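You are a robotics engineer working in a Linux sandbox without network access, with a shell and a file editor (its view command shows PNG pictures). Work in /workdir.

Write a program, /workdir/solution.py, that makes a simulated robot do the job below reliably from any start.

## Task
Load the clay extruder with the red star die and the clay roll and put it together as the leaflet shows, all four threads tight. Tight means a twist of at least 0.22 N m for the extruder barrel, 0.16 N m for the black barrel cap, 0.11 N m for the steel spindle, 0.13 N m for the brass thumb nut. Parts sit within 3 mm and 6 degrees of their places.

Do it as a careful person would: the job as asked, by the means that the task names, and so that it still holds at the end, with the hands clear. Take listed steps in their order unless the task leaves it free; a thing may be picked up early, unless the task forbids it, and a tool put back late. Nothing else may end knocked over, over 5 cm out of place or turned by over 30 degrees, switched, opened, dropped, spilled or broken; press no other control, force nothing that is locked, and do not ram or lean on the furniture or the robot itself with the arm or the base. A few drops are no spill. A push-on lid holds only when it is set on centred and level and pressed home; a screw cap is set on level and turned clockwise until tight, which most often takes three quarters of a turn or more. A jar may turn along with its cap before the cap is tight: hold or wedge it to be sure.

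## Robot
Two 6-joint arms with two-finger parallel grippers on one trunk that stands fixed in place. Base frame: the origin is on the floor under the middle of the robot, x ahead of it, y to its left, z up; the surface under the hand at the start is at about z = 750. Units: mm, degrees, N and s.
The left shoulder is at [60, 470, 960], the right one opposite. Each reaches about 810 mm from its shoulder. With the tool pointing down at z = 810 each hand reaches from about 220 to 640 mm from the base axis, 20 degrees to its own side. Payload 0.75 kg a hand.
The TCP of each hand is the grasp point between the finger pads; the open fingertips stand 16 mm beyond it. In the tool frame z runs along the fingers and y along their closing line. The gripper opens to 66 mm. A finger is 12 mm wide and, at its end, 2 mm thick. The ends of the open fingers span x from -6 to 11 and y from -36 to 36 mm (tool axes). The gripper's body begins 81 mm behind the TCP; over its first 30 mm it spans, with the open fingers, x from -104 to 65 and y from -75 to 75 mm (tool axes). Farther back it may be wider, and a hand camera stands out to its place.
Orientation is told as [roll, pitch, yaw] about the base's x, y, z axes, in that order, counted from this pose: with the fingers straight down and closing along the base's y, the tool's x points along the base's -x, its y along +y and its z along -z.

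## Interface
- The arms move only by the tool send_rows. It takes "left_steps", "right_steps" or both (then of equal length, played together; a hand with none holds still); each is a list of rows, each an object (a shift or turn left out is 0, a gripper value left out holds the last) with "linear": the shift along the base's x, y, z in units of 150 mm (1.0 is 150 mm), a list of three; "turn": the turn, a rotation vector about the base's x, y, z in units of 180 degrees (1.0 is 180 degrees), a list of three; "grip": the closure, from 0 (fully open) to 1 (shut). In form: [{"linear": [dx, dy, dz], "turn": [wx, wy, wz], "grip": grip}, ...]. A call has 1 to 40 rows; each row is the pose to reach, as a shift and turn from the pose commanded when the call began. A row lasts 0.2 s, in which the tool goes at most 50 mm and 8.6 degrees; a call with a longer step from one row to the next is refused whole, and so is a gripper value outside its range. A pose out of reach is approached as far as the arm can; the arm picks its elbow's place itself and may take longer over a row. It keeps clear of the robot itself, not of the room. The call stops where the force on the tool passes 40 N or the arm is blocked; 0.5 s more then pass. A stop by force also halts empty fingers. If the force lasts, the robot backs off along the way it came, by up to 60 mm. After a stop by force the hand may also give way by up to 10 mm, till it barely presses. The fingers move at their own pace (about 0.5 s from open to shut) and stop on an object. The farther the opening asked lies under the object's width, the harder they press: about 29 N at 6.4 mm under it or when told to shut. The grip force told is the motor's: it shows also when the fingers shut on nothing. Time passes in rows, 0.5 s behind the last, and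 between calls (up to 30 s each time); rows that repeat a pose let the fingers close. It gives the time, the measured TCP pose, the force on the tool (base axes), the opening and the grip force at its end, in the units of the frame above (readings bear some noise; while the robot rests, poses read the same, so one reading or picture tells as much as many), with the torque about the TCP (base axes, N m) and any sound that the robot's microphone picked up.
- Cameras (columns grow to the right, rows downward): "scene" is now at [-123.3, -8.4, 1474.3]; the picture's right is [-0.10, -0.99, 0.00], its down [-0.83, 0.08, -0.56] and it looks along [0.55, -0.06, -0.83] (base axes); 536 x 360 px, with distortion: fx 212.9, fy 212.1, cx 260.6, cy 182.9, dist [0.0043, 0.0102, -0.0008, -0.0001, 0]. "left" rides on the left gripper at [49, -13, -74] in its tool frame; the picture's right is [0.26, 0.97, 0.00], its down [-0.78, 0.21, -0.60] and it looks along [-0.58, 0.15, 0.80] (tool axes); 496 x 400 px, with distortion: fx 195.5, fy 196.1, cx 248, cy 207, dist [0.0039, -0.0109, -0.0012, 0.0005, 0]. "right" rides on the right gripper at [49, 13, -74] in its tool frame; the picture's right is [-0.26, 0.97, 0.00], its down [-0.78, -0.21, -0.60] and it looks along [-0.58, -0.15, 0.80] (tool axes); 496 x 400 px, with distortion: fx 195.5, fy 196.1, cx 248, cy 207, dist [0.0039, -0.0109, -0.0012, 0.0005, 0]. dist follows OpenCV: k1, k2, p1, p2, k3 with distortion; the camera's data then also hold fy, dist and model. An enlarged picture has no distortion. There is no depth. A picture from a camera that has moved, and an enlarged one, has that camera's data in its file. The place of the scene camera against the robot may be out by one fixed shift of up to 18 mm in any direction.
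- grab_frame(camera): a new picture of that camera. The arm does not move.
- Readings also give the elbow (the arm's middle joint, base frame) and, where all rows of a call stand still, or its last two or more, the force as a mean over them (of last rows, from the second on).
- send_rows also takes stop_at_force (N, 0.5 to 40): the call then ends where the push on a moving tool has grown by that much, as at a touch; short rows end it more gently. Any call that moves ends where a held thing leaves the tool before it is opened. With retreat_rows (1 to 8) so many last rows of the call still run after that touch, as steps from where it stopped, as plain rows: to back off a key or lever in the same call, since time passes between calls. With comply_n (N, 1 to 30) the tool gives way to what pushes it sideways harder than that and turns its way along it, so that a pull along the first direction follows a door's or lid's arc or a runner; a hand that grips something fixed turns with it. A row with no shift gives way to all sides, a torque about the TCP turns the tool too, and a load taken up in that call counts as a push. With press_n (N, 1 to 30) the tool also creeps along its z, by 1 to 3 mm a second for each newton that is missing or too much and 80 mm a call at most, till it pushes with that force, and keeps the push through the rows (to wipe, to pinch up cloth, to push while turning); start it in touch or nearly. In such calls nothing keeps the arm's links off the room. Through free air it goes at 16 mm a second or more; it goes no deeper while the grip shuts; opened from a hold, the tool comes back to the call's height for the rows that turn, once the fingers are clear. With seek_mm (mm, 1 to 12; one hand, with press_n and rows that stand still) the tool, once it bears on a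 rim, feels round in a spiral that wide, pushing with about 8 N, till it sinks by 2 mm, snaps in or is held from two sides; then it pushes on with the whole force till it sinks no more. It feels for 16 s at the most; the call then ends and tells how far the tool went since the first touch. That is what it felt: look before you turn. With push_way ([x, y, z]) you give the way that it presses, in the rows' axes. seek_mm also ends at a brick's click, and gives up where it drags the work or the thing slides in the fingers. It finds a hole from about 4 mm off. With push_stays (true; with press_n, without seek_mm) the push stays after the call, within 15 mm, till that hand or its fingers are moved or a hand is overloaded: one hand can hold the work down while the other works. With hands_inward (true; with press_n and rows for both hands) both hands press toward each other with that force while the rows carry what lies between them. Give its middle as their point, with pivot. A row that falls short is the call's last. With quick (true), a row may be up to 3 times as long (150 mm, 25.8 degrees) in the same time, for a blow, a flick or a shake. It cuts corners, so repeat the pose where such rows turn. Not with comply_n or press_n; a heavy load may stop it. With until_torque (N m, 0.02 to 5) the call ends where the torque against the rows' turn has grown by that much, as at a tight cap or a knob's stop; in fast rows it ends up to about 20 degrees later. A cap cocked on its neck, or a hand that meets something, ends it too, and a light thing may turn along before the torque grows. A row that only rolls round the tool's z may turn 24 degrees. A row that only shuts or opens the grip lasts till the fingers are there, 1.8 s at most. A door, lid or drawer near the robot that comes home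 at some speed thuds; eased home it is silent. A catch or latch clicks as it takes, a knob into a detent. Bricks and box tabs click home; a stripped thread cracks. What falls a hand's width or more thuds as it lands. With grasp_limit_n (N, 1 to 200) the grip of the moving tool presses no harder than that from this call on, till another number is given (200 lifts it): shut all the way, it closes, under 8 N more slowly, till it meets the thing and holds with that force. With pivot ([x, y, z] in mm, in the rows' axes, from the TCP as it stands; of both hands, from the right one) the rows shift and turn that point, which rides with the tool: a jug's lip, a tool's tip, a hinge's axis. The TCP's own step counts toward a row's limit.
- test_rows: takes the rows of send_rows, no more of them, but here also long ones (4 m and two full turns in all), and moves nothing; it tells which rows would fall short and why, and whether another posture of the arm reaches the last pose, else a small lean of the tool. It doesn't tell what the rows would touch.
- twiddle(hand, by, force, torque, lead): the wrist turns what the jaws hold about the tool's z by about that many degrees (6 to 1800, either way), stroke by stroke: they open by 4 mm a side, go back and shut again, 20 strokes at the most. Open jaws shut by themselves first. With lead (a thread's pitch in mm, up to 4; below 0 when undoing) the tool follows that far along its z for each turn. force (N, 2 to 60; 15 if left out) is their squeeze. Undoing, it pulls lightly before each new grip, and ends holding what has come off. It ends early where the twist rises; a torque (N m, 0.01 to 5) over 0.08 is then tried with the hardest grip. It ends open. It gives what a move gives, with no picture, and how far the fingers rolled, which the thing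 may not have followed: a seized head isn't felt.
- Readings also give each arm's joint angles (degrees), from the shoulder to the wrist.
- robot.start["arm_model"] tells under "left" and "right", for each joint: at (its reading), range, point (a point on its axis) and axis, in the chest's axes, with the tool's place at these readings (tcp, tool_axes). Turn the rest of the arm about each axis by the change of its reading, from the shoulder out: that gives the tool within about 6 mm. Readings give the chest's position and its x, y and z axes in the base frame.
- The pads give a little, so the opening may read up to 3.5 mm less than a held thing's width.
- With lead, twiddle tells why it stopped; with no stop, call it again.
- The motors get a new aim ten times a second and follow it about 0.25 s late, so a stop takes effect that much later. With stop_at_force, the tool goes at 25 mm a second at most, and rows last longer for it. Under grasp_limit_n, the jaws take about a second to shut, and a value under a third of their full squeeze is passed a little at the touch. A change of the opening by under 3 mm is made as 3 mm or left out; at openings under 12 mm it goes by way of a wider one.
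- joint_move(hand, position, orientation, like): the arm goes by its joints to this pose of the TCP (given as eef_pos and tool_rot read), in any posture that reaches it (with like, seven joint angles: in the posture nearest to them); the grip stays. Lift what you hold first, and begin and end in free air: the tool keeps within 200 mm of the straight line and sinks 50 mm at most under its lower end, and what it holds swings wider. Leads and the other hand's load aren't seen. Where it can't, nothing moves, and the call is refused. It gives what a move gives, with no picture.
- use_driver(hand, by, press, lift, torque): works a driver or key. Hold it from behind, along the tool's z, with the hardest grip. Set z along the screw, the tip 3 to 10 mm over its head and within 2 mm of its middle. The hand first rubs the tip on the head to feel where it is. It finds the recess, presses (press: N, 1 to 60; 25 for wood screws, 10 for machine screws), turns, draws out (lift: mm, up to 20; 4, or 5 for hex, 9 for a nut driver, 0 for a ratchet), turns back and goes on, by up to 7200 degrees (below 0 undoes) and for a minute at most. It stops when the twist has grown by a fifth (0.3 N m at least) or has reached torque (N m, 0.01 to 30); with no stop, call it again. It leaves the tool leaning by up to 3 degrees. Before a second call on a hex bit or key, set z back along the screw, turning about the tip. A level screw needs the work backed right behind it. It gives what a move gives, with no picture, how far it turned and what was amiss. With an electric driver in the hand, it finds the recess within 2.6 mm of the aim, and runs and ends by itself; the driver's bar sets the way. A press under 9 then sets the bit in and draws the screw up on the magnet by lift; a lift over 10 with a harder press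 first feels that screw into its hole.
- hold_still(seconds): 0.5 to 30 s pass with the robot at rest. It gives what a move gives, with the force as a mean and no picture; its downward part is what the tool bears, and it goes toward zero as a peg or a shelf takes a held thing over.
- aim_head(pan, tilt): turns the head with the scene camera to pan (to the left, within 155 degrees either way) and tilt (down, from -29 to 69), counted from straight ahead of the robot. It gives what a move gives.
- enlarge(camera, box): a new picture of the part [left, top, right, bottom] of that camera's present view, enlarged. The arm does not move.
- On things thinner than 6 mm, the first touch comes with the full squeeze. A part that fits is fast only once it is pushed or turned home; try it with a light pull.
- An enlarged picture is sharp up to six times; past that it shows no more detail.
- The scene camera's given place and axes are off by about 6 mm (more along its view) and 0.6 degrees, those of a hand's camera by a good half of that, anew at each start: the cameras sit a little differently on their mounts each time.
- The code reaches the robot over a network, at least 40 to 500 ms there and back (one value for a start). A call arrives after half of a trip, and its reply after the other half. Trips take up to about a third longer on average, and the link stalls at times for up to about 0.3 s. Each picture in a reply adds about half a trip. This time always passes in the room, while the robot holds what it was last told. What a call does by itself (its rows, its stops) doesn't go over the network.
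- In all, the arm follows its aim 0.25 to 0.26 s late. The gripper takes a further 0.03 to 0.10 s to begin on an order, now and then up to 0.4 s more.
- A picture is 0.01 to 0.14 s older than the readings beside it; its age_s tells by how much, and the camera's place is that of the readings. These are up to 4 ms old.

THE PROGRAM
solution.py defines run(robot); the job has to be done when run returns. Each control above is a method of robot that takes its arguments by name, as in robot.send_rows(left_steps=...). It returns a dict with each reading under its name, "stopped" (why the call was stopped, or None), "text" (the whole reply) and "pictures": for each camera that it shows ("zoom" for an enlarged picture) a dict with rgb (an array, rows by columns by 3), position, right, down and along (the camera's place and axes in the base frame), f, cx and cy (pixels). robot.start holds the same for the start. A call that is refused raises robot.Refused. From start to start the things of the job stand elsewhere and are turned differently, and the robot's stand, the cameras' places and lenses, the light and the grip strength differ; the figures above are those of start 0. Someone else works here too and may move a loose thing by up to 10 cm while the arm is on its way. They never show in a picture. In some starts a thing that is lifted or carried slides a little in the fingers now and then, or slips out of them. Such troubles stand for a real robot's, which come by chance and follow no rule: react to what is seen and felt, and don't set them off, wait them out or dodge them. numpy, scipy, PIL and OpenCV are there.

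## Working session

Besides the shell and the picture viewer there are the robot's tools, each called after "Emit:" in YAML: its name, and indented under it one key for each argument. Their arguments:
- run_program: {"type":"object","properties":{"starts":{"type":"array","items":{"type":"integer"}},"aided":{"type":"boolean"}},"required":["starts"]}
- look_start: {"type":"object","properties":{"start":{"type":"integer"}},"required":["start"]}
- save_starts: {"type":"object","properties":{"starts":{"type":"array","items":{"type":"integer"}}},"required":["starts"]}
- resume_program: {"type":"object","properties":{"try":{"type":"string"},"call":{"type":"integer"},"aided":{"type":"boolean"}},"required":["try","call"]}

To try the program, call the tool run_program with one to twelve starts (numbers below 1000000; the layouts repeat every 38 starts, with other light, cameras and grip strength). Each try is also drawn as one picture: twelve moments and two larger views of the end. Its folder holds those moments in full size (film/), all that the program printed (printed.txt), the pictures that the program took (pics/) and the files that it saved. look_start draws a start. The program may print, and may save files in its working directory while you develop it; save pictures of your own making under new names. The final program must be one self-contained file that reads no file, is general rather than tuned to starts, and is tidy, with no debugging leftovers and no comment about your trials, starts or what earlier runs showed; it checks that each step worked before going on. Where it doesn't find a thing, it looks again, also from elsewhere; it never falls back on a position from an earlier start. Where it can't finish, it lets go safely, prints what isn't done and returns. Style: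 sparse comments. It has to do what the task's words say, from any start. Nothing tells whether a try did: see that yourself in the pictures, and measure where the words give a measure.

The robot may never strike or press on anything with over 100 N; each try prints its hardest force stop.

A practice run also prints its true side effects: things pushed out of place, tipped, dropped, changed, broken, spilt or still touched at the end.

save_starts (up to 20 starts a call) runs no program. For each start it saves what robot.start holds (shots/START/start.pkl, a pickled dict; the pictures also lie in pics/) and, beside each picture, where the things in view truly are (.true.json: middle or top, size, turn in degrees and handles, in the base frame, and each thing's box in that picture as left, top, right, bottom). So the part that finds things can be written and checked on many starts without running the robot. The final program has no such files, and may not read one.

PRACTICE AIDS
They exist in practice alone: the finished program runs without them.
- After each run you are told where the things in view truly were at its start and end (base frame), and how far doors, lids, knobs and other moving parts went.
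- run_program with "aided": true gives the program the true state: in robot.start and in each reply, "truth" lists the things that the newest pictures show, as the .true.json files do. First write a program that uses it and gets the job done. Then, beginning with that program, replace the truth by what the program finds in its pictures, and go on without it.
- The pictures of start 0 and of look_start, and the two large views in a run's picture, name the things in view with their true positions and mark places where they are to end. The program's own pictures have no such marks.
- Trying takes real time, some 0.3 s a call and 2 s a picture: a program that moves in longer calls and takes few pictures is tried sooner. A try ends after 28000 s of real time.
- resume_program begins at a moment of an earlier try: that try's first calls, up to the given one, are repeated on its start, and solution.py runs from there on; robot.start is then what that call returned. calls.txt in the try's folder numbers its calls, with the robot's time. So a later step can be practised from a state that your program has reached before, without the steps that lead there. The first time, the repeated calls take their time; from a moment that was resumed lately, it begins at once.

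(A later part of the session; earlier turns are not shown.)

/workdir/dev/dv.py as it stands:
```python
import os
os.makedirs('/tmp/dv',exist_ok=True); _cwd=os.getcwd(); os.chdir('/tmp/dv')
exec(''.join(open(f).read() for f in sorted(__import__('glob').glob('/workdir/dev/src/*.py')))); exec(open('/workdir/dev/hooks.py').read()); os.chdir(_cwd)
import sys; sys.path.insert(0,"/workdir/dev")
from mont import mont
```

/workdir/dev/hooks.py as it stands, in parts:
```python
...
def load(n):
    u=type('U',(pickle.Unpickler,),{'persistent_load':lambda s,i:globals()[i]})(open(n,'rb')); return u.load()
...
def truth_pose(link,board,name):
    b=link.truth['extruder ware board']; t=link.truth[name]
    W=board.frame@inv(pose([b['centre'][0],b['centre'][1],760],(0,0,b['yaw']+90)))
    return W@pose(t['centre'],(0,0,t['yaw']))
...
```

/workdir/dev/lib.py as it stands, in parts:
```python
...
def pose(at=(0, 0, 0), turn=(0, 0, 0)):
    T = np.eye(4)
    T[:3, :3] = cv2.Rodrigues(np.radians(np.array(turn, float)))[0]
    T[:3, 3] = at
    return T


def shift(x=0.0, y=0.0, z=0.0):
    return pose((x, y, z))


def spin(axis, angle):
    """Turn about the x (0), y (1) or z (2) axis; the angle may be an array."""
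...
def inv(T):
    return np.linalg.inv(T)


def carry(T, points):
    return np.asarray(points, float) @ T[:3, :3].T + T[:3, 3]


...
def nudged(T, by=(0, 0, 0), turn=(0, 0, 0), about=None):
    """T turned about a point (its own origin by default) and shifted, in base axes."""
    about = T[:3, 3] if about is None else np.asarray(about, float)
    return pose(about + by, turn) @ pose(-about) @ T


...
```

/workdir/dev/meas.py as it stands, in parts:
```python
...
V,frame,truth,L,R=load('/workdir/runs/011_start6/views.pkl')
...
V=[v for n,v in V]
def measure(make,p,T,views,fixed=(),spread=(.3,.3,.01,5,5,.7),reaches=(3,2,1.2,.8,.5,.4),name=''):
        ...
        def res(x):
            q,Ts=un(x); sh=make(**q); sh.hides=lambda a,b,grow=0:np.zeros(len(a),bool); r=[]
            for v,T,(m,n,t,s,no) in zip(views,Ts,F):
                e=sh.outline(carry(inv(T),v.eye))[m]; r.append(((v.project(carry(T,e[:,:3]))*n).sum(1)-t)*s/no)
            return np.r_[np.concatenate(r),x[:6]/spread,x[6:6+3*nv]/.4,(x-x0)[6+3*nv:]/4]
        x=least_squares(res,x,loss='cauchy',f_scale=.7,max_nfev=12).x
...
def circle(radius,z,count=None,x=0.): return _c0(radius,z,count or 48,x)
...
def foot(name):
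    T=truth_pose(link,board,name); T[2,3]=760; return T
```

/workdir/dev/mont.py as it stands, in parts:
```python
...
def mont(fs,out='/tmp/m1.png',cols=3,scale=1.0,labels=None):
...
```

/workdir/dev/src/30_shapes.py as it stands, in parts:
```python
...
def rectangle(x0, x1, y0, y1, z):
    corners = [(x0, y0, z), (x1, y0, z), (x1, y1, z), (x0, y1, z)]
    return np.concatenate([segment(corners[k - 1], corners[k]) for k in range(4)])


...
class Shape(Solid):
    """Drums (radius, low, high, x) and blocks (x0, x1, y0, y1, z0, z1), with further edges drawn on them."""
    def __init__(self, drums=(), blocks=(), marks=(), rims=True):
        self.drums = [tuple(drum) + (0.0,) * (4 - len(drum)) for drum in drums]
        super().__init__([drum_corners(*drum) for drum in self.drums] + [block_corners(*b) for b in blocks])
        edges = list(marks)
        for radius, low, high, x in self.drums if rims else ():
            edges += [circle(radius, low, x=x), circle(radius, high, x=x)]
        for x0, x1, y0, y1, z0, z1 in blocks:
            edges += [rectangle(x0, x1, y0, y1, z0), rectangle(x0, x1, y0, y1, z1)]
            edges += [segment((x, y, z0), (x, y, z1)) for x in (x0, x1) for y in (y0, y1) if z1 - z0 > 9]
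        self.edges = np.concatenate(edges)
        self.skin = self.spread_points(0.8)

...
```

View /tmp/m1.png

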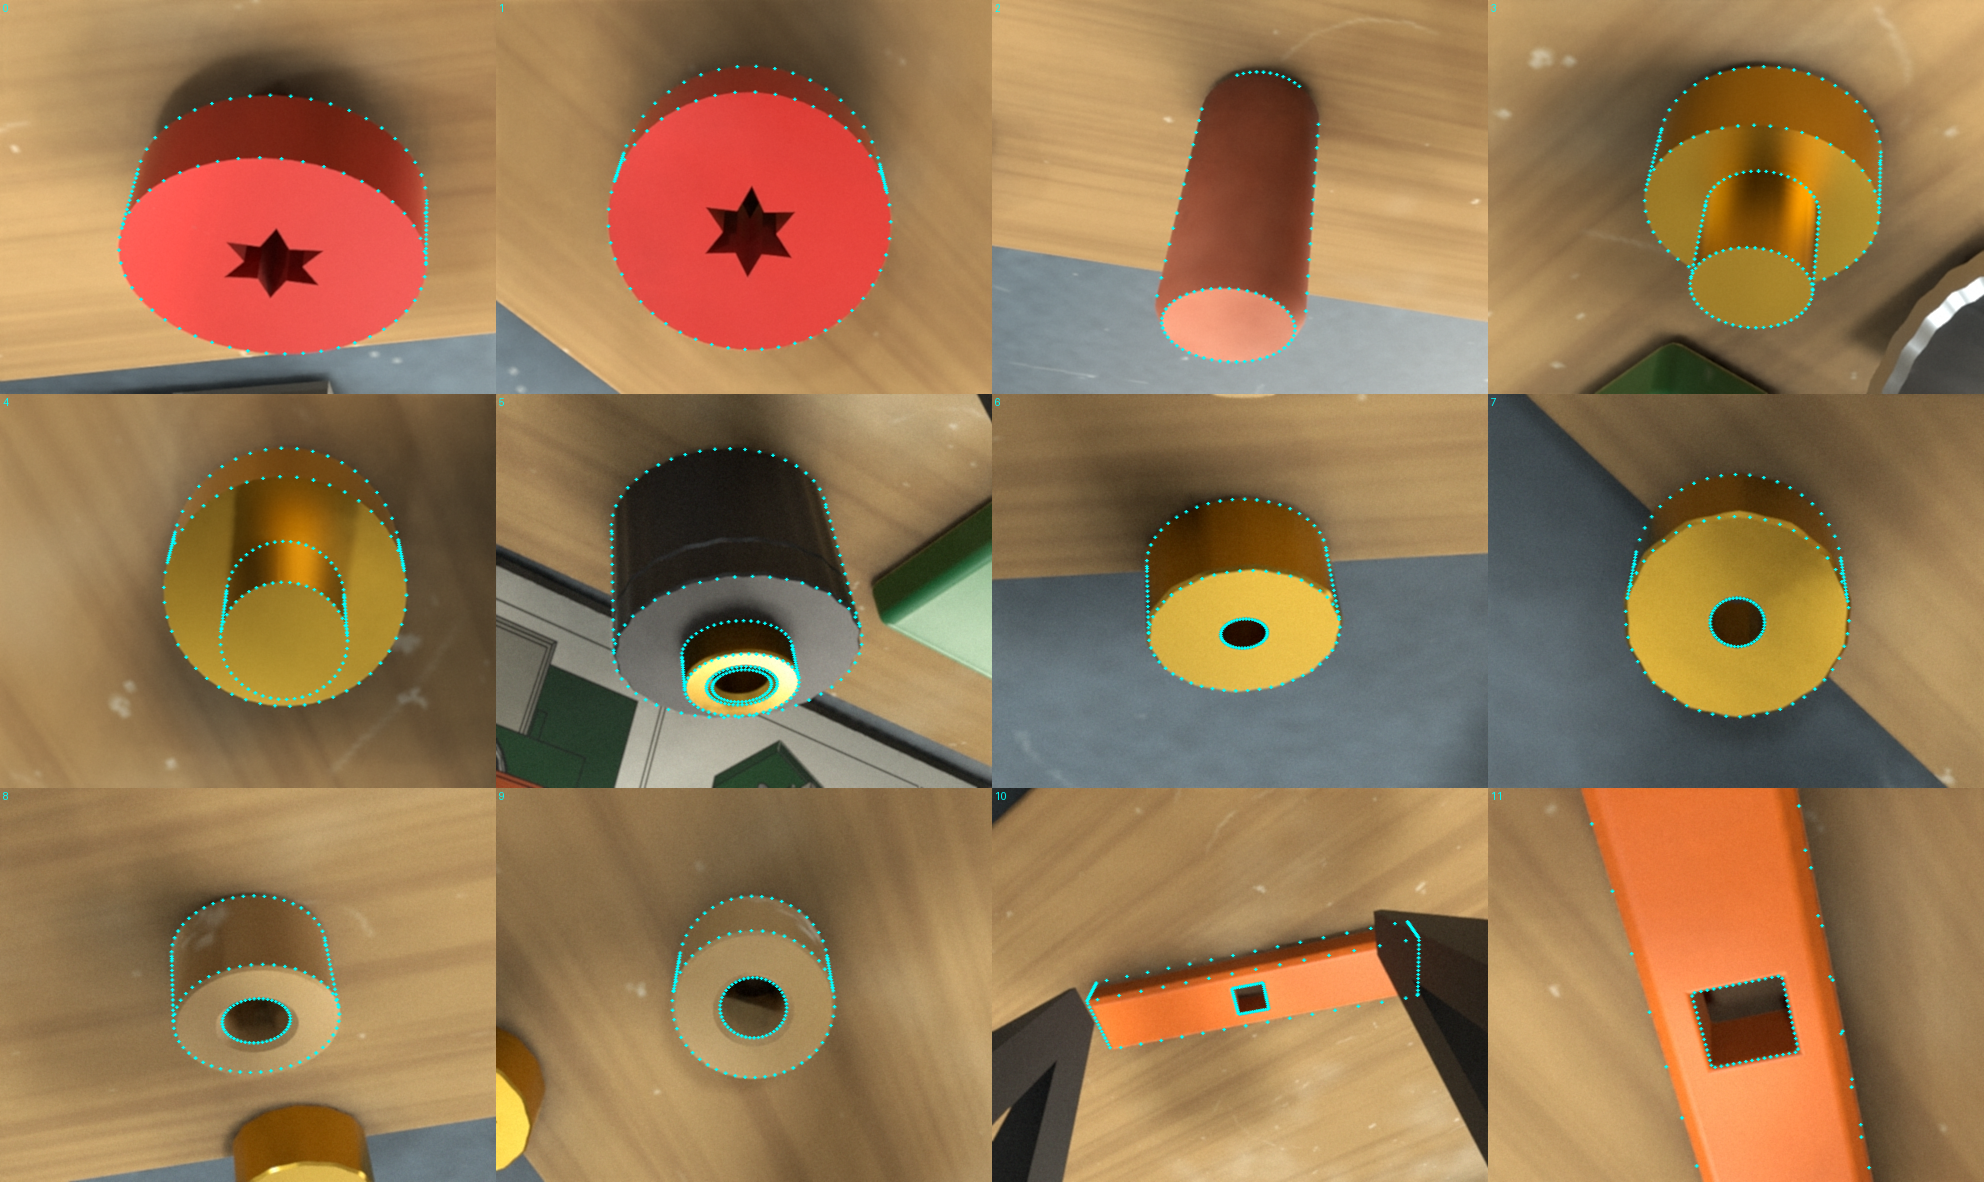

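```bash
cd /workdir/dev; cat ../runs/011_start6/log.txt | cut -c1-150; cat > /tmp/a.py <<'E'
exec(open('meas.py').read())
ims=[]
T=truth_pose(link,board,'extruder barrel'); 
ax=spin(2,0)
Tb=T@spin(1,97)@shift(z=-46)
ims+=measure(lambda R,a,r,h,b:Shape([(R,0,a),(r,a,h)],marks=[circle(b,0)]),dict(R=26,a=29,r=19,h=92,b=20.5),Tb,V[5:8],fixed=['h'],name='barrel',spread=(2,2,2,3,3,3),reaches=(5,4,3,2,1,.6,.4))
T=truth_pose(link,board,'steel spindle'); 
Ts=T@spin(1,-90)@shift(z=-36)
ims+=measure(lambda R,a,b,c,r,s,h:Shape([(r,0,a),(R,a,b),(s,c,h)],blocks=[]),dict(R=15,a=34,b=46,c=58,r=5,s=3,h=72),Ts,V[17:20],fixed=['h'],name='spindle',spread=(2,2,2,3,3,3))
mont(ims,cols=3,scale=1.3)
E
python3 /tmp/a.py
```

```text
red star die -25 [-0.04 -0.08 -0.15] [ 0.06  0.39 -0.35]
red star die 30 [ 0.04 -0.   -0.1 ] [ 0.79 -0.09 -0.46]
red clay roll 0 [ 0.05 -0.02 -0.02] [-0.15  0.18 -0.32]
brass piston -60 [0.06 0.03 0.08] [-0.09 -0.45 -0.15]
brass piston -130 [0.02 0.08 0.05] [-0.11 -0.17 -0.24]
extruder barrel -84 [0.08 0.05 0.08] [ 0.37 -0.24  0.13]
extruder barrel 6 [ 0.02 -0.03 -0.05] [ 0.07 -0.27 -0.16]
extruder barrel -174 [ 0.06  0.12 -0.04] [ 0.7  -0.22 -0.37]
extruder stand 0 [-0.11  0.04 -0.12] [ 0.06  0.25 -0.15]
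extruder stand -40 [-0.07 -0.01 -0.02] [0.1  0.06 0.07]
extruder stand -80 [0.09 0.05 0.09] [ 0.18 -0.25  0.4 ]
extruder stand -20 [ 0.07  0.02 -0.04] [ 0.06 -0.35 -0.05]
white catch slide -30 [ 0.   -0.04  0.08] [-0.12 -0.2  -0.53]
white catch slide -120 [0.06 0.1  0.05] [-0.22 -0.31 -0.12]
black barrel cap 50 [-0.01 -0.24 -0.07] [ 0.11 -0.25  0.4 ]
no black barrel cap 40
brass thumb nut 10 [ 0.   -0.26 -0.13] [0.22 0.13 0.35]
steel spindle 71 [-0.05 -0.25 -0.16] [-0.76 -1.07 -0.44]
steel spindle 71 [-0.09 -0.13 -0.16] [ 0.03 -1.28  0.09]
steel spindle 161 [ 0.06 -0.13 -0.21] [-0.49 -0.94  0.15]
orange handle bar -20 [-0.03 -0.11  0.02] [-0.33 -0.55 -1.1 ]
orange handle bar 70 [-0.18 -0.06 -0.08] [-0.09 -0.09 -0.51]
[ 544.22 -217.15  768.  ] 0 [ 0.03 -0.13 -0.15] [ 0.27 -0.59  0.27]
[ 544.22 -217.15  768.  ] 80 [ 0.01 -0.17  0.01] [-0.02  0.88  0.84]
barrel {'R': 26.33, 'a': 26.32, 'r': 18.32, 'h': 92.0, 'b': 20.95} pose [ 3.69  0.19 -0.88  0.14  0.91  0.78] [-0.23  0.04  0.18  0.04  0.53 -0.39  0.11 -0.34  0.01]
spindle {'R': 14.87, 'a': 37.08, 'b': 48.86, 'c': 59.03, 'r': 4.36, 's': 2.88, 'h': 72.0} pose [ 0.02  0.08 -3.44 -0.02 -1.22 -2.4 ] [-0.   -0.02 -1.06  0.08  1.46  0.02 -1.07 -1.56  2.2 ]
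```

View /tmp/m1.png

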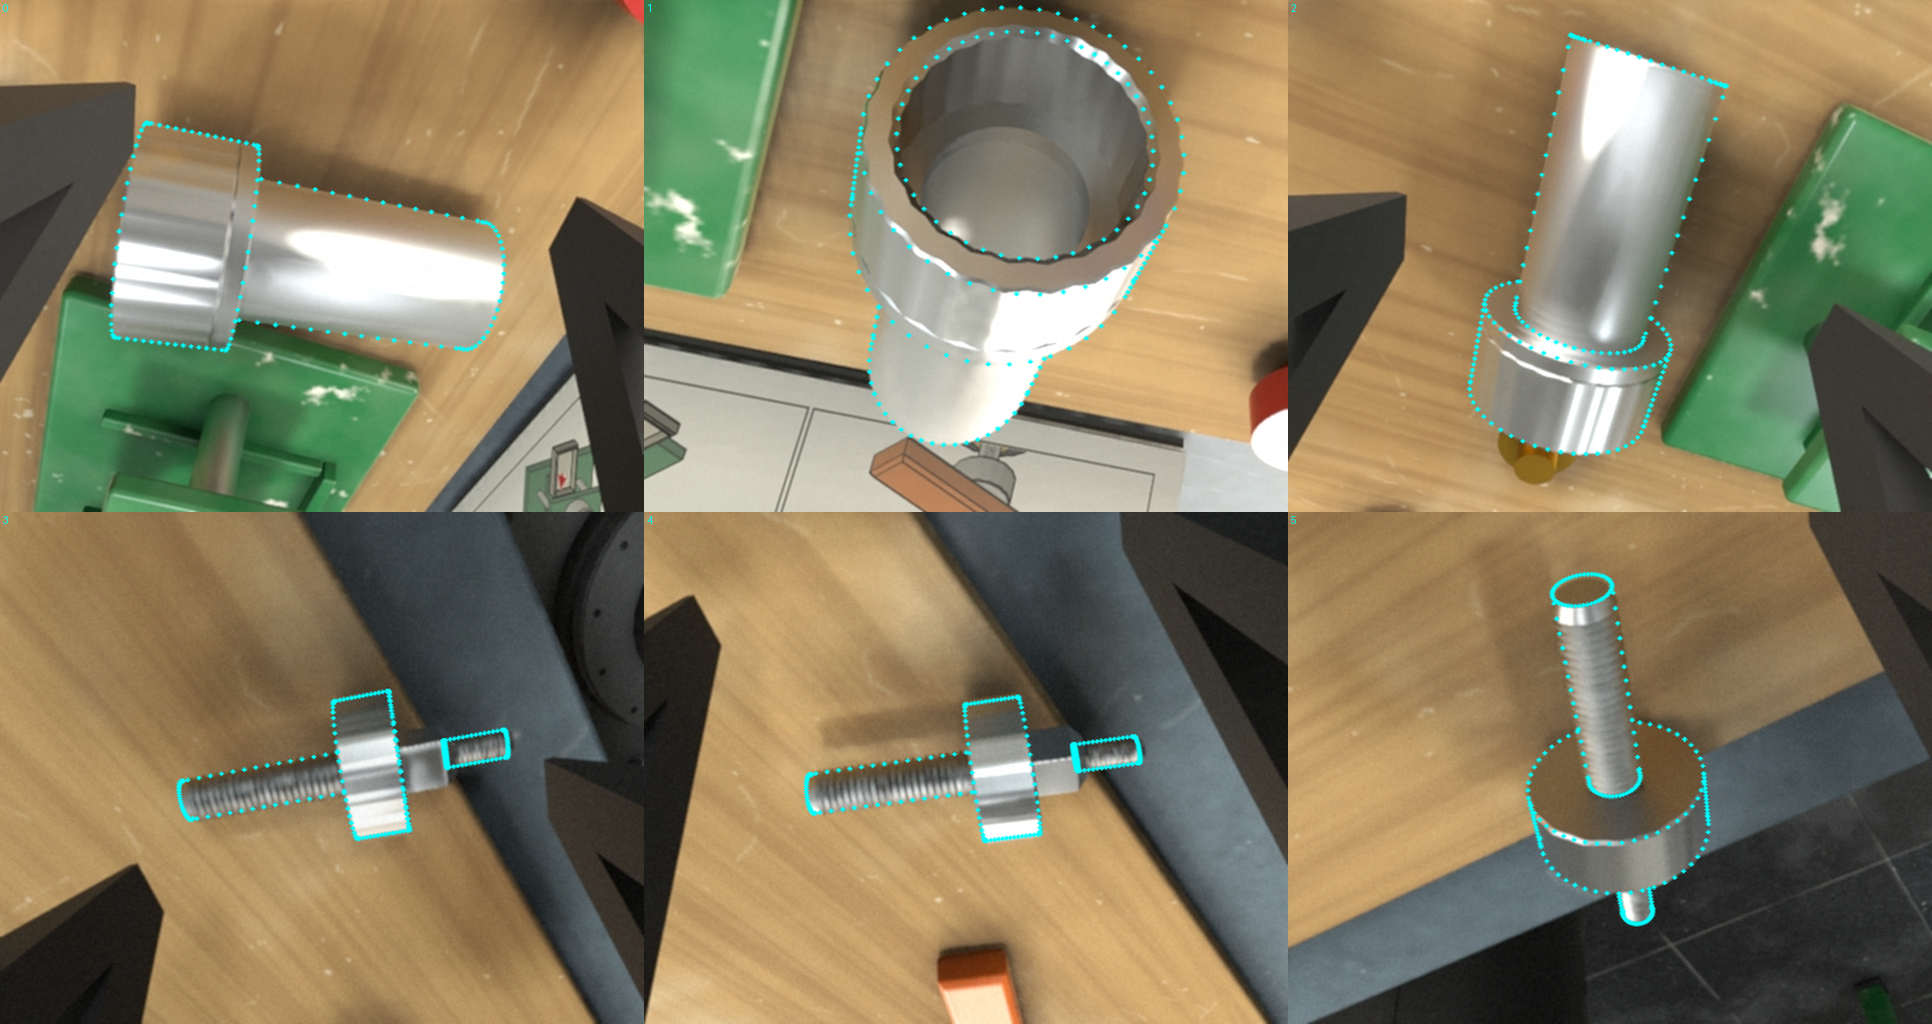

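```bash
cd /workdir/dev; cat > /tmp/a.py <<'E'
exec(open('meas.py').read())
import json,glob
S={}
for f in glob.glob('/workdir/shots/*/pics/*scene*.true.json'):
    T=json.load(open(f)); T=T if isinstance(T,list) else T['things']
    for t in T: S.setdefault(t['name'],set()).add(tuple(t['size']))
print({k:v for k,v in S.items() if len(v)>1})
ims=[]
measure(lambda r,a,h,s:Shape([(r,0,a),(s,a,h)]),dict(r=14.5,a=10.5,h=24,s=7),foot('brass piston'),V[3:5],fixed=['h','r'],name='piston')
measure(lambda r,a,h,s,b,c,d:Shape([(r,0,a),(s,a,h)],marks=[circle(b,h),circle(c,h-d)]),dict(r=23.9,a=32,h=40,s=10.5,b=6.5,c=5,d=1.5),foot('black barrel cap'),V[14:15],fixed=['h','r'],name='cap')
def stand(t,bx,by,b0,b1,px,pr,r,h,hr,rx0,rx1,ry0,ry1,rz,sy):
    return Shape([(r,b1,h),(pr,t,b0,px),(pr,t,b0,-px)],[(-80,80,-60,60,0,t),(-bx,bx,-by,by,b0,b1),(rx0,rx1,ry0,ry1,t,rz),(-rx1,-rx0,ry0,ry1,t,rz),(-rx1,rx1,ry1,sy,t,rz)],[circle(hr,h)])
p=dict(t=10,bx=60,by=25,b0=52,b1=62,px=46,pr=7,r=18,h=74,hr=11.5,rx0=28,rx1=32,ry0=-35,ry1=40,rz=17,sy=44)
ims+=measure(stand,p,foot('extruder stand'),V[8:12],fixed=['h'],name='stand',spread=(.3,.3,.5,2,2,.5),reaches=(6,5,4,3,2,1.5,1,.6))
ims+=measure(lambda a,b,h,w:Shape(blocks=[(-a,a,-b,b,0,h)],marks=[rectangle(w-a,a-w,w-b,b-w,h)]),dict(a=27,b=55,h=16,w=3),foot('white catch slide'),V[12:14],name='slide',spread=(.3,.3,1,5,5,.7))
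mont(ims,cols=3,scale=1.3)
E
time python3 /tmp/a.py
```

```text
{}
piston {'r': 14.5, 'a': 11.86, 'h': 24.0, 's': 7.06} pose [-0.51 -0.06  0.    0.62 -0.68 -0.22] [ 0.6  -0.03 -0.04 -0.12  0.02 -0.02]
cap {'r': 23.9, 'a': 33.15, 'h': 40.0, 's': 10.88, 'b': 6.76, 'c': 5.0, 'd': 1.5} pose [ 0.08  1.18 -0.    0.26  1.07 -0.54] [ 0.    0.01 -0.09]Traceback (most recent call last):
  File "/tmp/a.py", line 14, in <module>
    ims+=measure(stand,p,foot('extruder stand'),V[8:12],fixed=['h'],name='stand',spread=(.3,.3,.5,2,2,.5),reaches=(6,5,4,3,2,1.5,1,.6))
         ~~~~~~~^^^^^^^^^^^^^^^^^^^^^^^^^^^^^^^^^^^^^^^^^^^^^^^^^^^^^^^^^^^^^^^^^^^^^^^^^^^^^^^^^^^^^^^^^^^^^^^^^^^^^^^^^^^^^^^^^^^^^^^
  File "<string>", line 23, in measure
    return func(*args, **kwargs)
    result = trf(vector_fun.fun, vector_fun.jac, x0, f0, J0, lb, ub, ftol, xtol,
                 gtol, max_nfev, x_scale, loss_function, tr_solver,
                 tr_options.copy(), verbose, callback=callback_wrapped)
    return trf_no_bounds(
        fun, jac, x0, f0, J0, ftol, xtol, gtol, max_nfev, x_scale,
        loss_function, tr_solver, tr_options, verbose, callback=callback)
    f_new = fun(x_new)
    self._update_fun()
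    ~~~~~~~~~~~~~~~~^^
    self.f = self.fun_wrapped(xp_copy(self.x))
             ~~~~~~~~~~~~~~~~^^^^^^^^^^^^^^^^^
    return np.atleast_1d(self.fun(x))
                         ~~~~~~~~^^^
    return self.f(x, *self.args, **self.kwargs)
           ~~~~~~^^^^^^^^^^^^^^^^^^^^^^^^^^^^^^
  File "<string>", line 21, in res
IndexError: boolean index did not match indexed array along axis 0; size of axis is 1036 but size of corresponding boolean axis is 1092

real	0m2.299s
user	0m2.467s
sys	0m0.084s
```

View /tmp/m1.png

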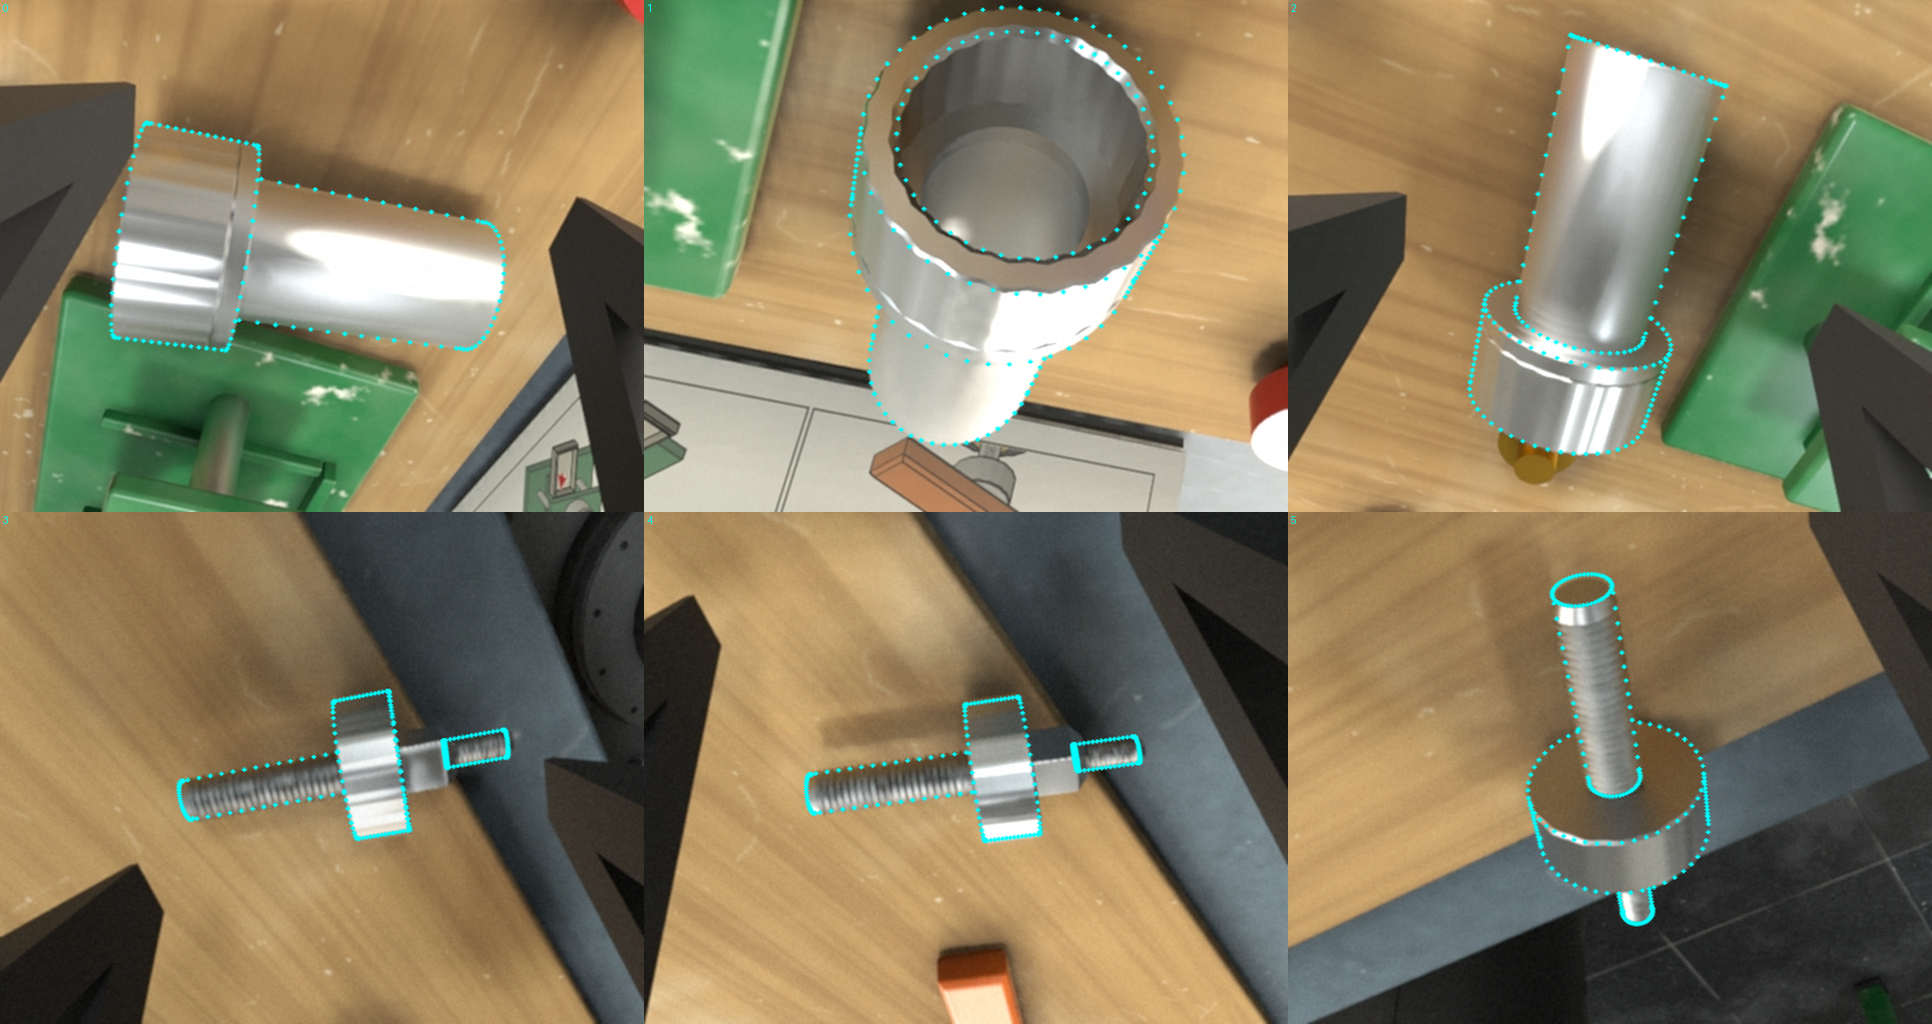

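```bash
cd /workdir/dev; sed -i 's/ for y in (y0, y1) if z1 - z0 > 9\]/ for y in (y0, y1)]/' src/30_shapes.py; sed -i '/^measure(lambda r,a,h,s/d' /tmp/a.py; time python3 /tmp/a.py
```

```text
{}
stand {'t': 11.79, 'bx': 60.26, 'by': 27.71, 'b0': 52.77, 'b1': 60.06, 'px': 49.92, 'pr': 7.1, 'r': 20.07, 'h': 74.0, 'hr': 10.51, 'rx0': 29.14, 'rx1': 33.92, 'ry0': -40.44, 'ry1': 41.3, 'rz': 15.95, 'sy': 42.53} pose [ 0.1  -0.15  0.14  2.09 -0.32 -2.36] [ 1.9   0.71  1.74 -0.02 -0.28  1.02 -0.9  -2.59 -0.13  0.82  0.07 -0.04]
slide {'a': 26.94, 'b': 55.15, 'h': 13.04, 'w': 3.57} pose [ 0.58 -0.51 -0.4   0.63 -0.18  1.49] [ 0.02  0.22  0.38 -0.01 -0.35 -0.1 ]
real	0m11.965s
user	0m18.902s
sys	0m0.080s
```

View /tmp/m1.png

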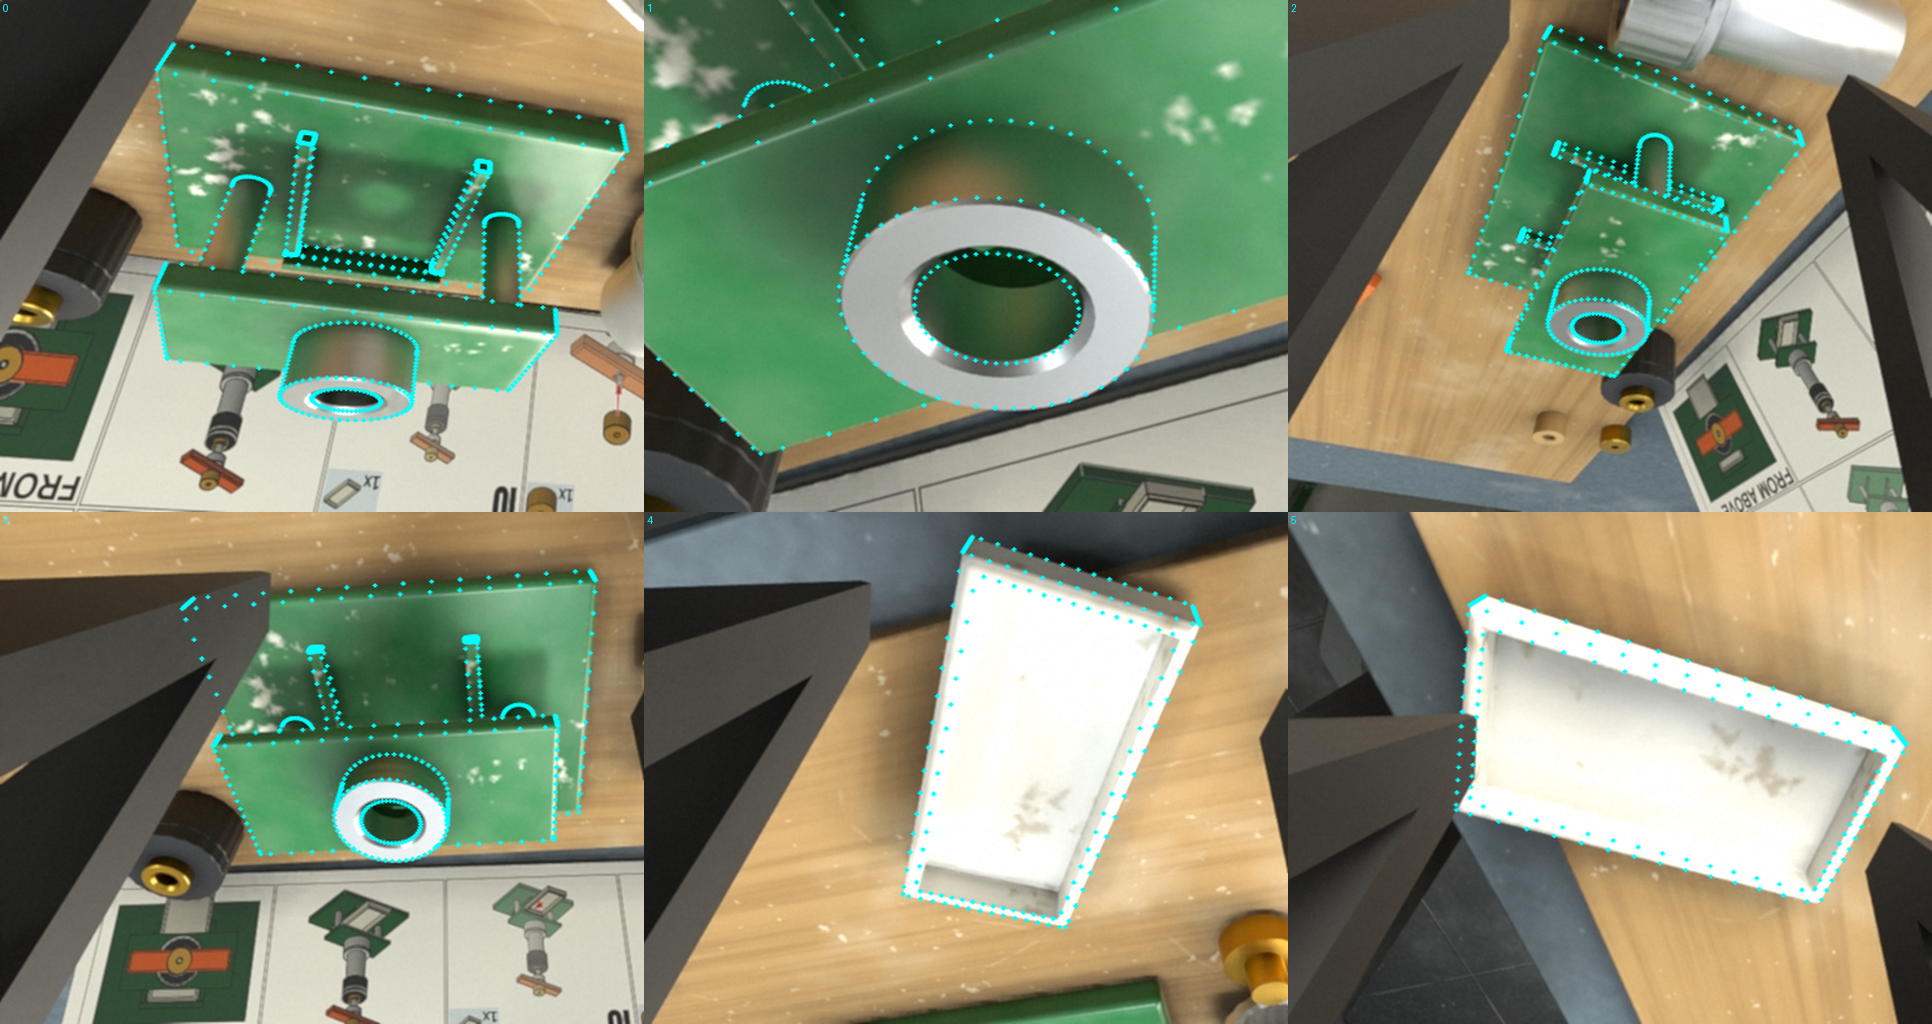

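```bash
cd /workdir/dev; sed -i "s/return np.r_\[np.concatenate(r),x\[:6\]\/spread,x\[6:6+3\*nv\]\/.4,(x-x0)\[6+3\*nv:\]\/4\]/return np.r_[np.concatenate(r),np.repeat(np.r_[x[:6]\/spread,x[6:6+3*nv]\/.4]\/3,30),(x-x0)[6+3*nv:]\/4]/" meas.py; cat > /tmp/a.py <<'E'
exec(open('meas.py').read())
def stand(t,bx,by,b0,b1,px,pr,r,h,hr,rx0,rx1,ry0,ry1,rz,sy,sz,ax,ay):
    return Shape([(r,b1,h),(pr,t,b0,px),(pr,t,b0,-px)],[(-ax,ax,-ay,ay,0.5,t),(-bx,bx,-by,by,b0,b1),(rx0,rx1,ry0,ry1,t,rz),(-rx1,-rx0,ry0,ry1,t,rz),(-rx1,rx1,ry1,sy,t,sz)],[circle(hr,h),circle(hr-1.5,h-1.5)])
p=dict(t=10,bx=60,by=28,b0=50,b1=60,px=49,pr=7,r=20,h=74,hr=12,rx0=28,rx1=32,ry0=-41,ry1=41,rz=16,sy=45,sz=16,ax=79.5,ay=59.5)
T=foot('extruder stand')
ims=measure(stand,p,T,V[8:12],fixed=['h'],name='stand',spread=(.2,.2,.5,1,1,.3),reaches=(2.5,2,1.5,1,.6))
big=lambda im,x,y:cv2.resize(im[y:y+130,x:x+210],None,fx=4,fy=4,interpolation=cv2.INTER_CUBIC)
mont([big(V[8].rgb,200,95),big(ims[0],200,95),big(V[10].rgb,180,80),big(ims[2],180,80)],cols=2)
E
time python3 /tmp/a.py
```

```text
stand {'t': 12.7, 'bx': 58.86, 'by': 27.97, 'b0': 48.69, 'b1': 60.78, 'px': 49.24, 'pr': 6.93, 'r': 19.9, 'h': 74.0, 'hr': 11.72, 'rx0': 28.69, 'rx1': 33.15, 'ry0': -39.59, 'ry1': 40.02, 'rz': 16.05, 'sy': 45.38, 'sz': 15.58, 'ax': 78.77, 'ay': 58.99} pose [-0.    0.23 -0.04  0.41  0.21  0.04] [ 0.07 -0.02 -0.23  0.05 -0.07 -0.01 -0.14  0.06  0.4   0.08  0.06 -0.04]
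real	0m7.621s
user	0m12.041s
sys	0m0.080s
```

View /tmp/m1.png

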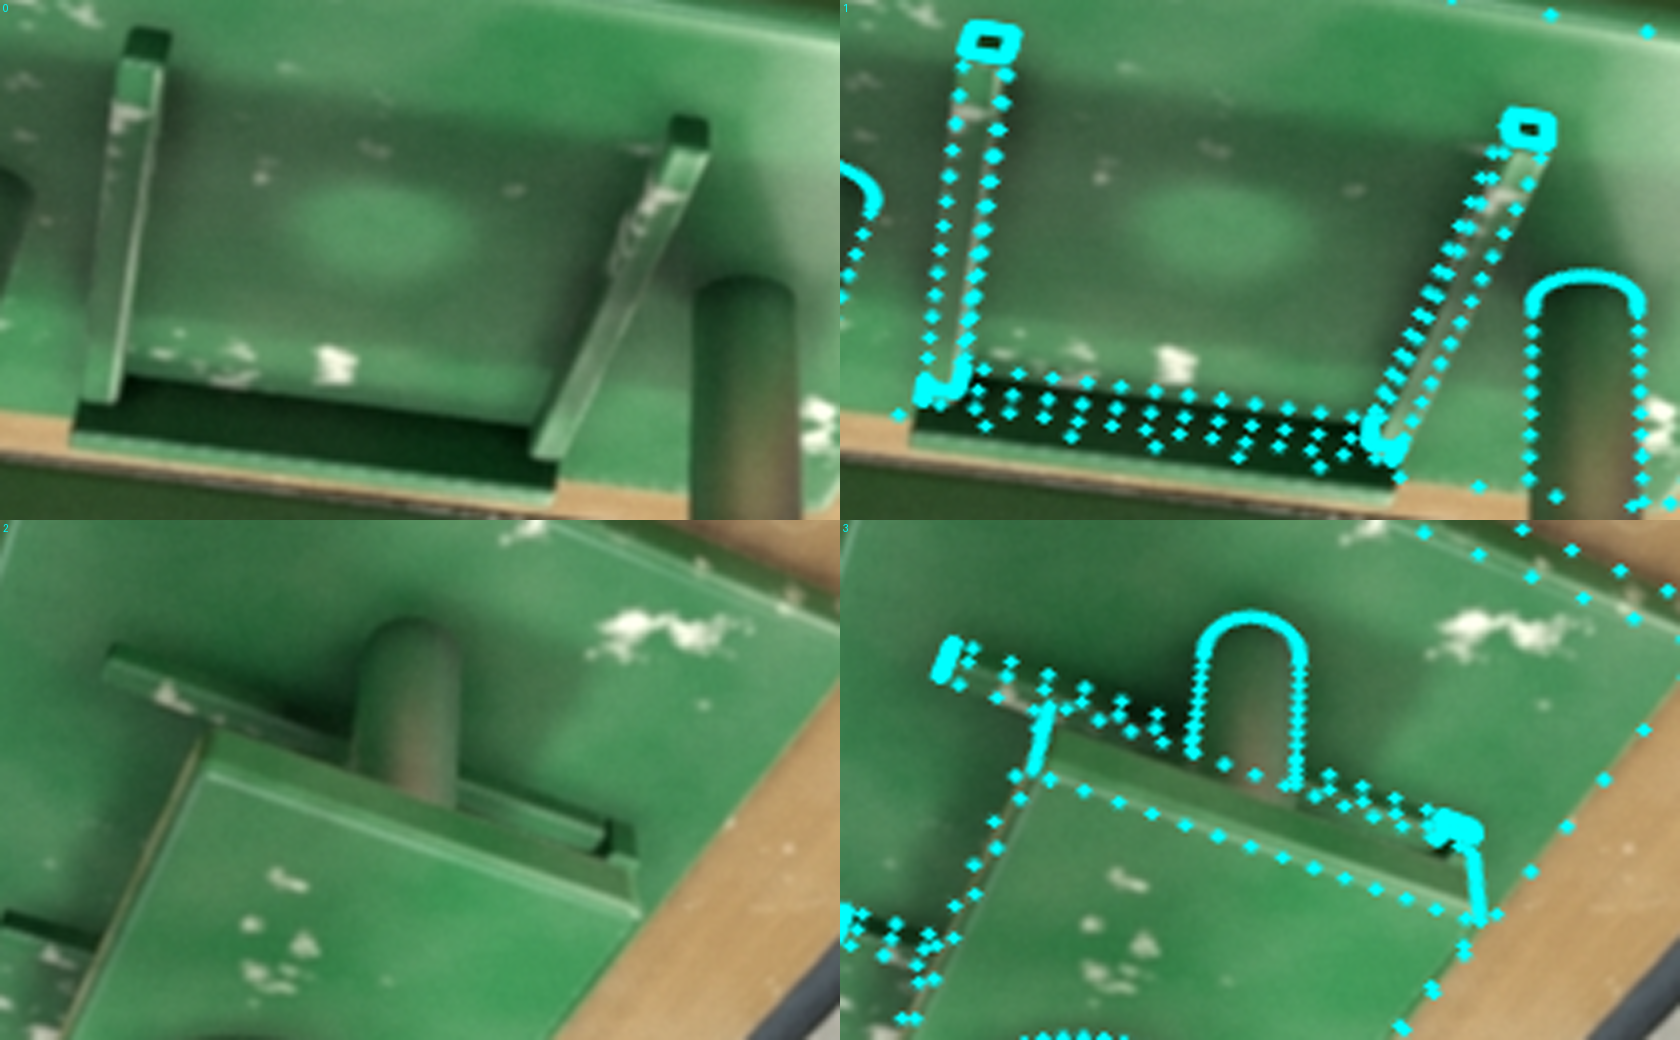

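```bash
cd /workdir/dev; ls ../runs/011_start6/pics | head -20; cat > /tmp/a.py <<'E'
exec(open('meas.py').read())
T=foot('extruder stand'); v=V[8]
def hit(v,T,uv,axis,val):
    d=inv(T)[:3,:3]@v.pose[:3,:3]@np.r_[(np.array(uv)-v.centre)/v.focal,1]; e=carry(inv(T),v.eye); return e+d*(val-e[axis])/d[axis]
for p in((300,395),(500,420)): print(hit(v,T,(200+p[0]/4,95+p[1]/4),2,12))
print(hit(v,T,(200+300/4,95+460/4),1,41.5),hit(v,T,(200+300/4,95+472/4),2,24))
import glob
fs=sorted(glob.glob('/workdir/runs/011_start6/pics/*left.png')); from PIL import Image
g=lambda f:(255*(np.array(Image.open(f).convert('RGB'))/255.)**.6).astype(np.uint8)
mont([g(fs[1]),g(fs[5])],cols=2,scale=2)
E
time python3 /tmp/a.py
```

```text
089_left.json
089_left.png
090_zoom.json
090_zoom.png
096_left.json
096_left.png
097_zoom.json
097_zoom.png
103_left.json
103_left.png
104_zoom.json
104_zoom.png
110_left.json
110_left.png
111_zoom.json
111_zoom.png
117_left.json
117_left.png
118_zoom.json
118_zoom.png
[ 3.76 43.42 12.  ]
[-25.05  43.23  12.  ]
[ 2.1  41.5  21.28] [ 1.92 38.55 24.  ]
real	0m1.105s
user	0m1.216s
sys	0m0.071s
```

View /tmp/m1.png

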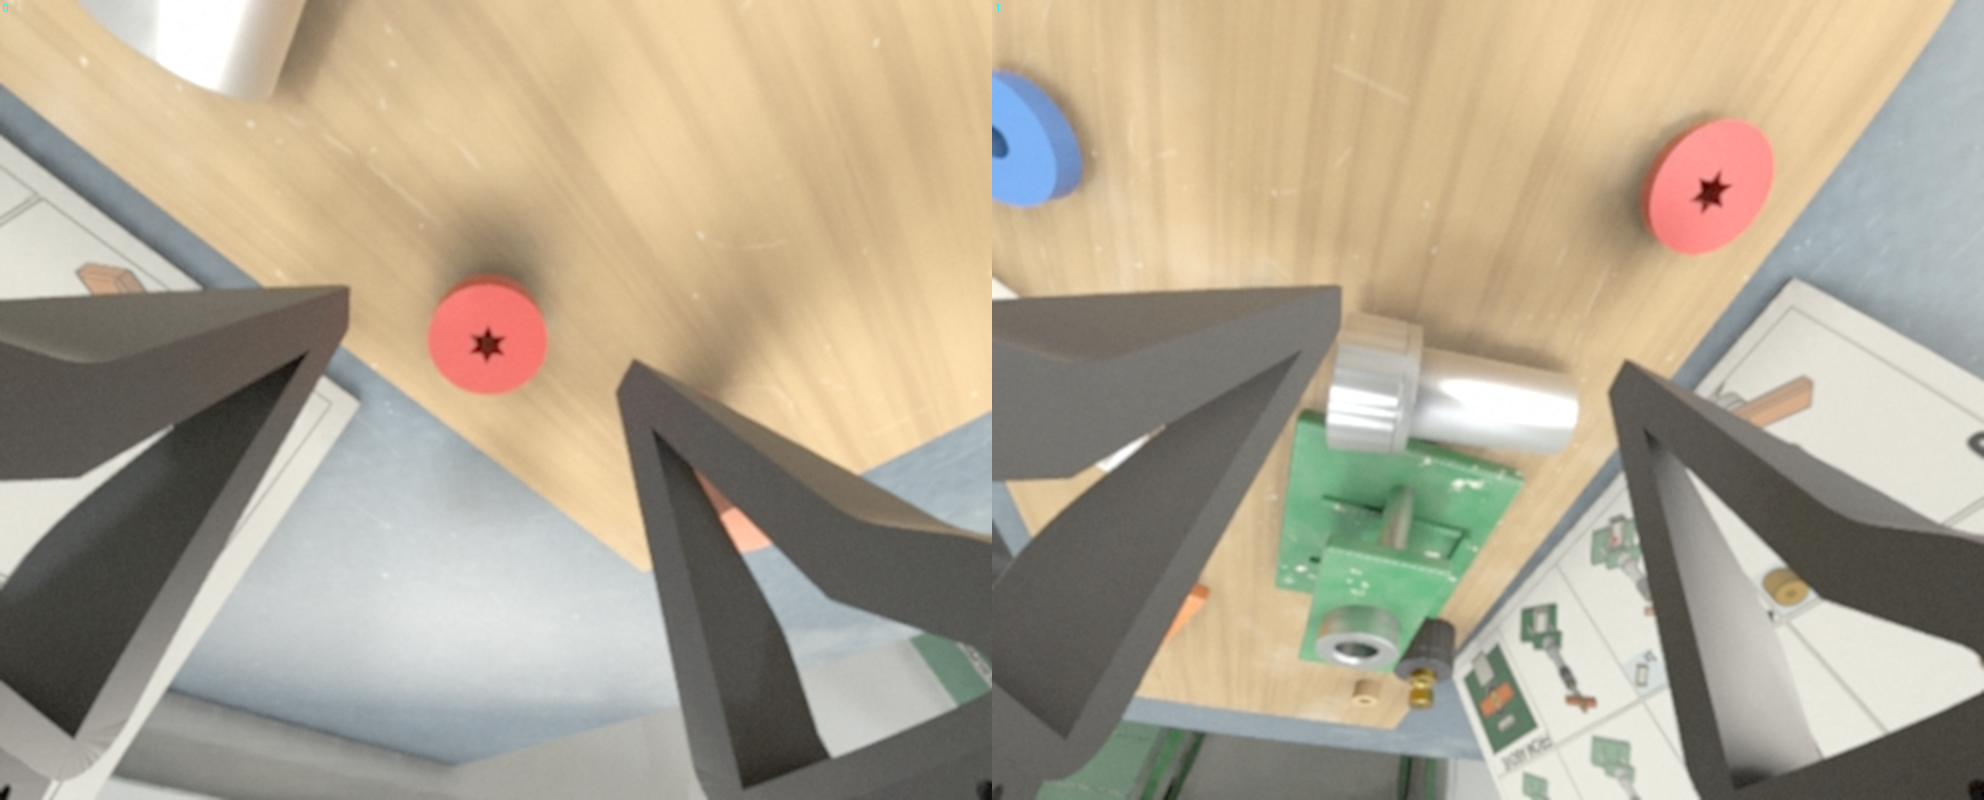

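```bash
cd /workdir/dev; cat > /tmp/a.py <<'E'
exec(open('meas.py').read())
print(L.errors,R.errors)
v=L.lens; v.pose=nudged(L.mount,L.errors[9:12],L.errors[6:9]); print(v.pose[:3,3])
def hit(uv,axis,val):
    d=v.pose[:3,:3]@np.r_[(np.array(uv)/2-v.centre)/v.focal,1]; e=v.eye; return e+d*(val-e[axis])/d[axis]
for p in((348,288),(348,328),(110,362),(0,343),(110,760),(305,352),(75,735),(80,477)): print('A',p,hit(p,1,-33))
for p in((636,360),(618,395),(865,520),(990,540),(700,780),(653,430),(745,787),(830,597)): print('B',p,hit(p,1,33))
E
time python3 /tmp/a.py; ls /workdir/runs/011_start6/ /workdir/runs/011_start6/film
```

```text
[ 0.9  -0.03  0.08 -0.05  0.9   1.02 -0.2   0.05 -0.02 -4.98  2.64  6.63 21.01 20.53 -0.46 -0.14] [-0.9  -0.17  0.61 -0.28 -2.1   1.67 -0.39 -0.17  0.    0.12  1.9   0.88 -3.95 21.73 -0.4  -0.14]
[ 44.21  -8.97 -68.31]
A (348, 288) [  7.53 -33.    17.96]
A (348, 328) [ -2.86 -33.    19.24]
A (110, 362) [ 23.15 -33.   -42.63]
A (0, 343) [ 27.76 -33.   -48.52]
A (110, 760) [-14.36 -33.   -57.51]
A (305, 352) [  4.57 -33.    -6.7 ]
A (75, 735) [ -5.38 -33.   -57.72]
A (80, 477) [ 16.45 -33.   -48.06]
B (636, 360) [10.65 33.   10.24]
B (618, 395) [ 1.04 33.    9.89]
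B (865, 520) [ 23.82  33.   -44.39]
B (990, 540) [ 29.56  33.   -50.6 ]
B (700, 780) [-13.53  33.   -56.19]
B (653, 430) [ 5.71 33.   -9.06]
B (745, 787) [ -5.97  33.   -58.11]
B (830, 597) [ 16.09  33.   -47.92]
/workdir/runs/011_start6/:
calls.txt
film
film.png
log.txt
pics
printed.txt
solution.py
views.pkl

/workdir/runs/011_start6/film:
00_0s.png
01_17s.png
02_33s.png
03_50s.png
04_69s.png
05_86s.png
06_110s.png
07_131s.png
08_154s.png
09_181s.png
10_212s.png
11_242s.png
real	0m0.385s
user	0m0.521s
sys	0m0.056s
```

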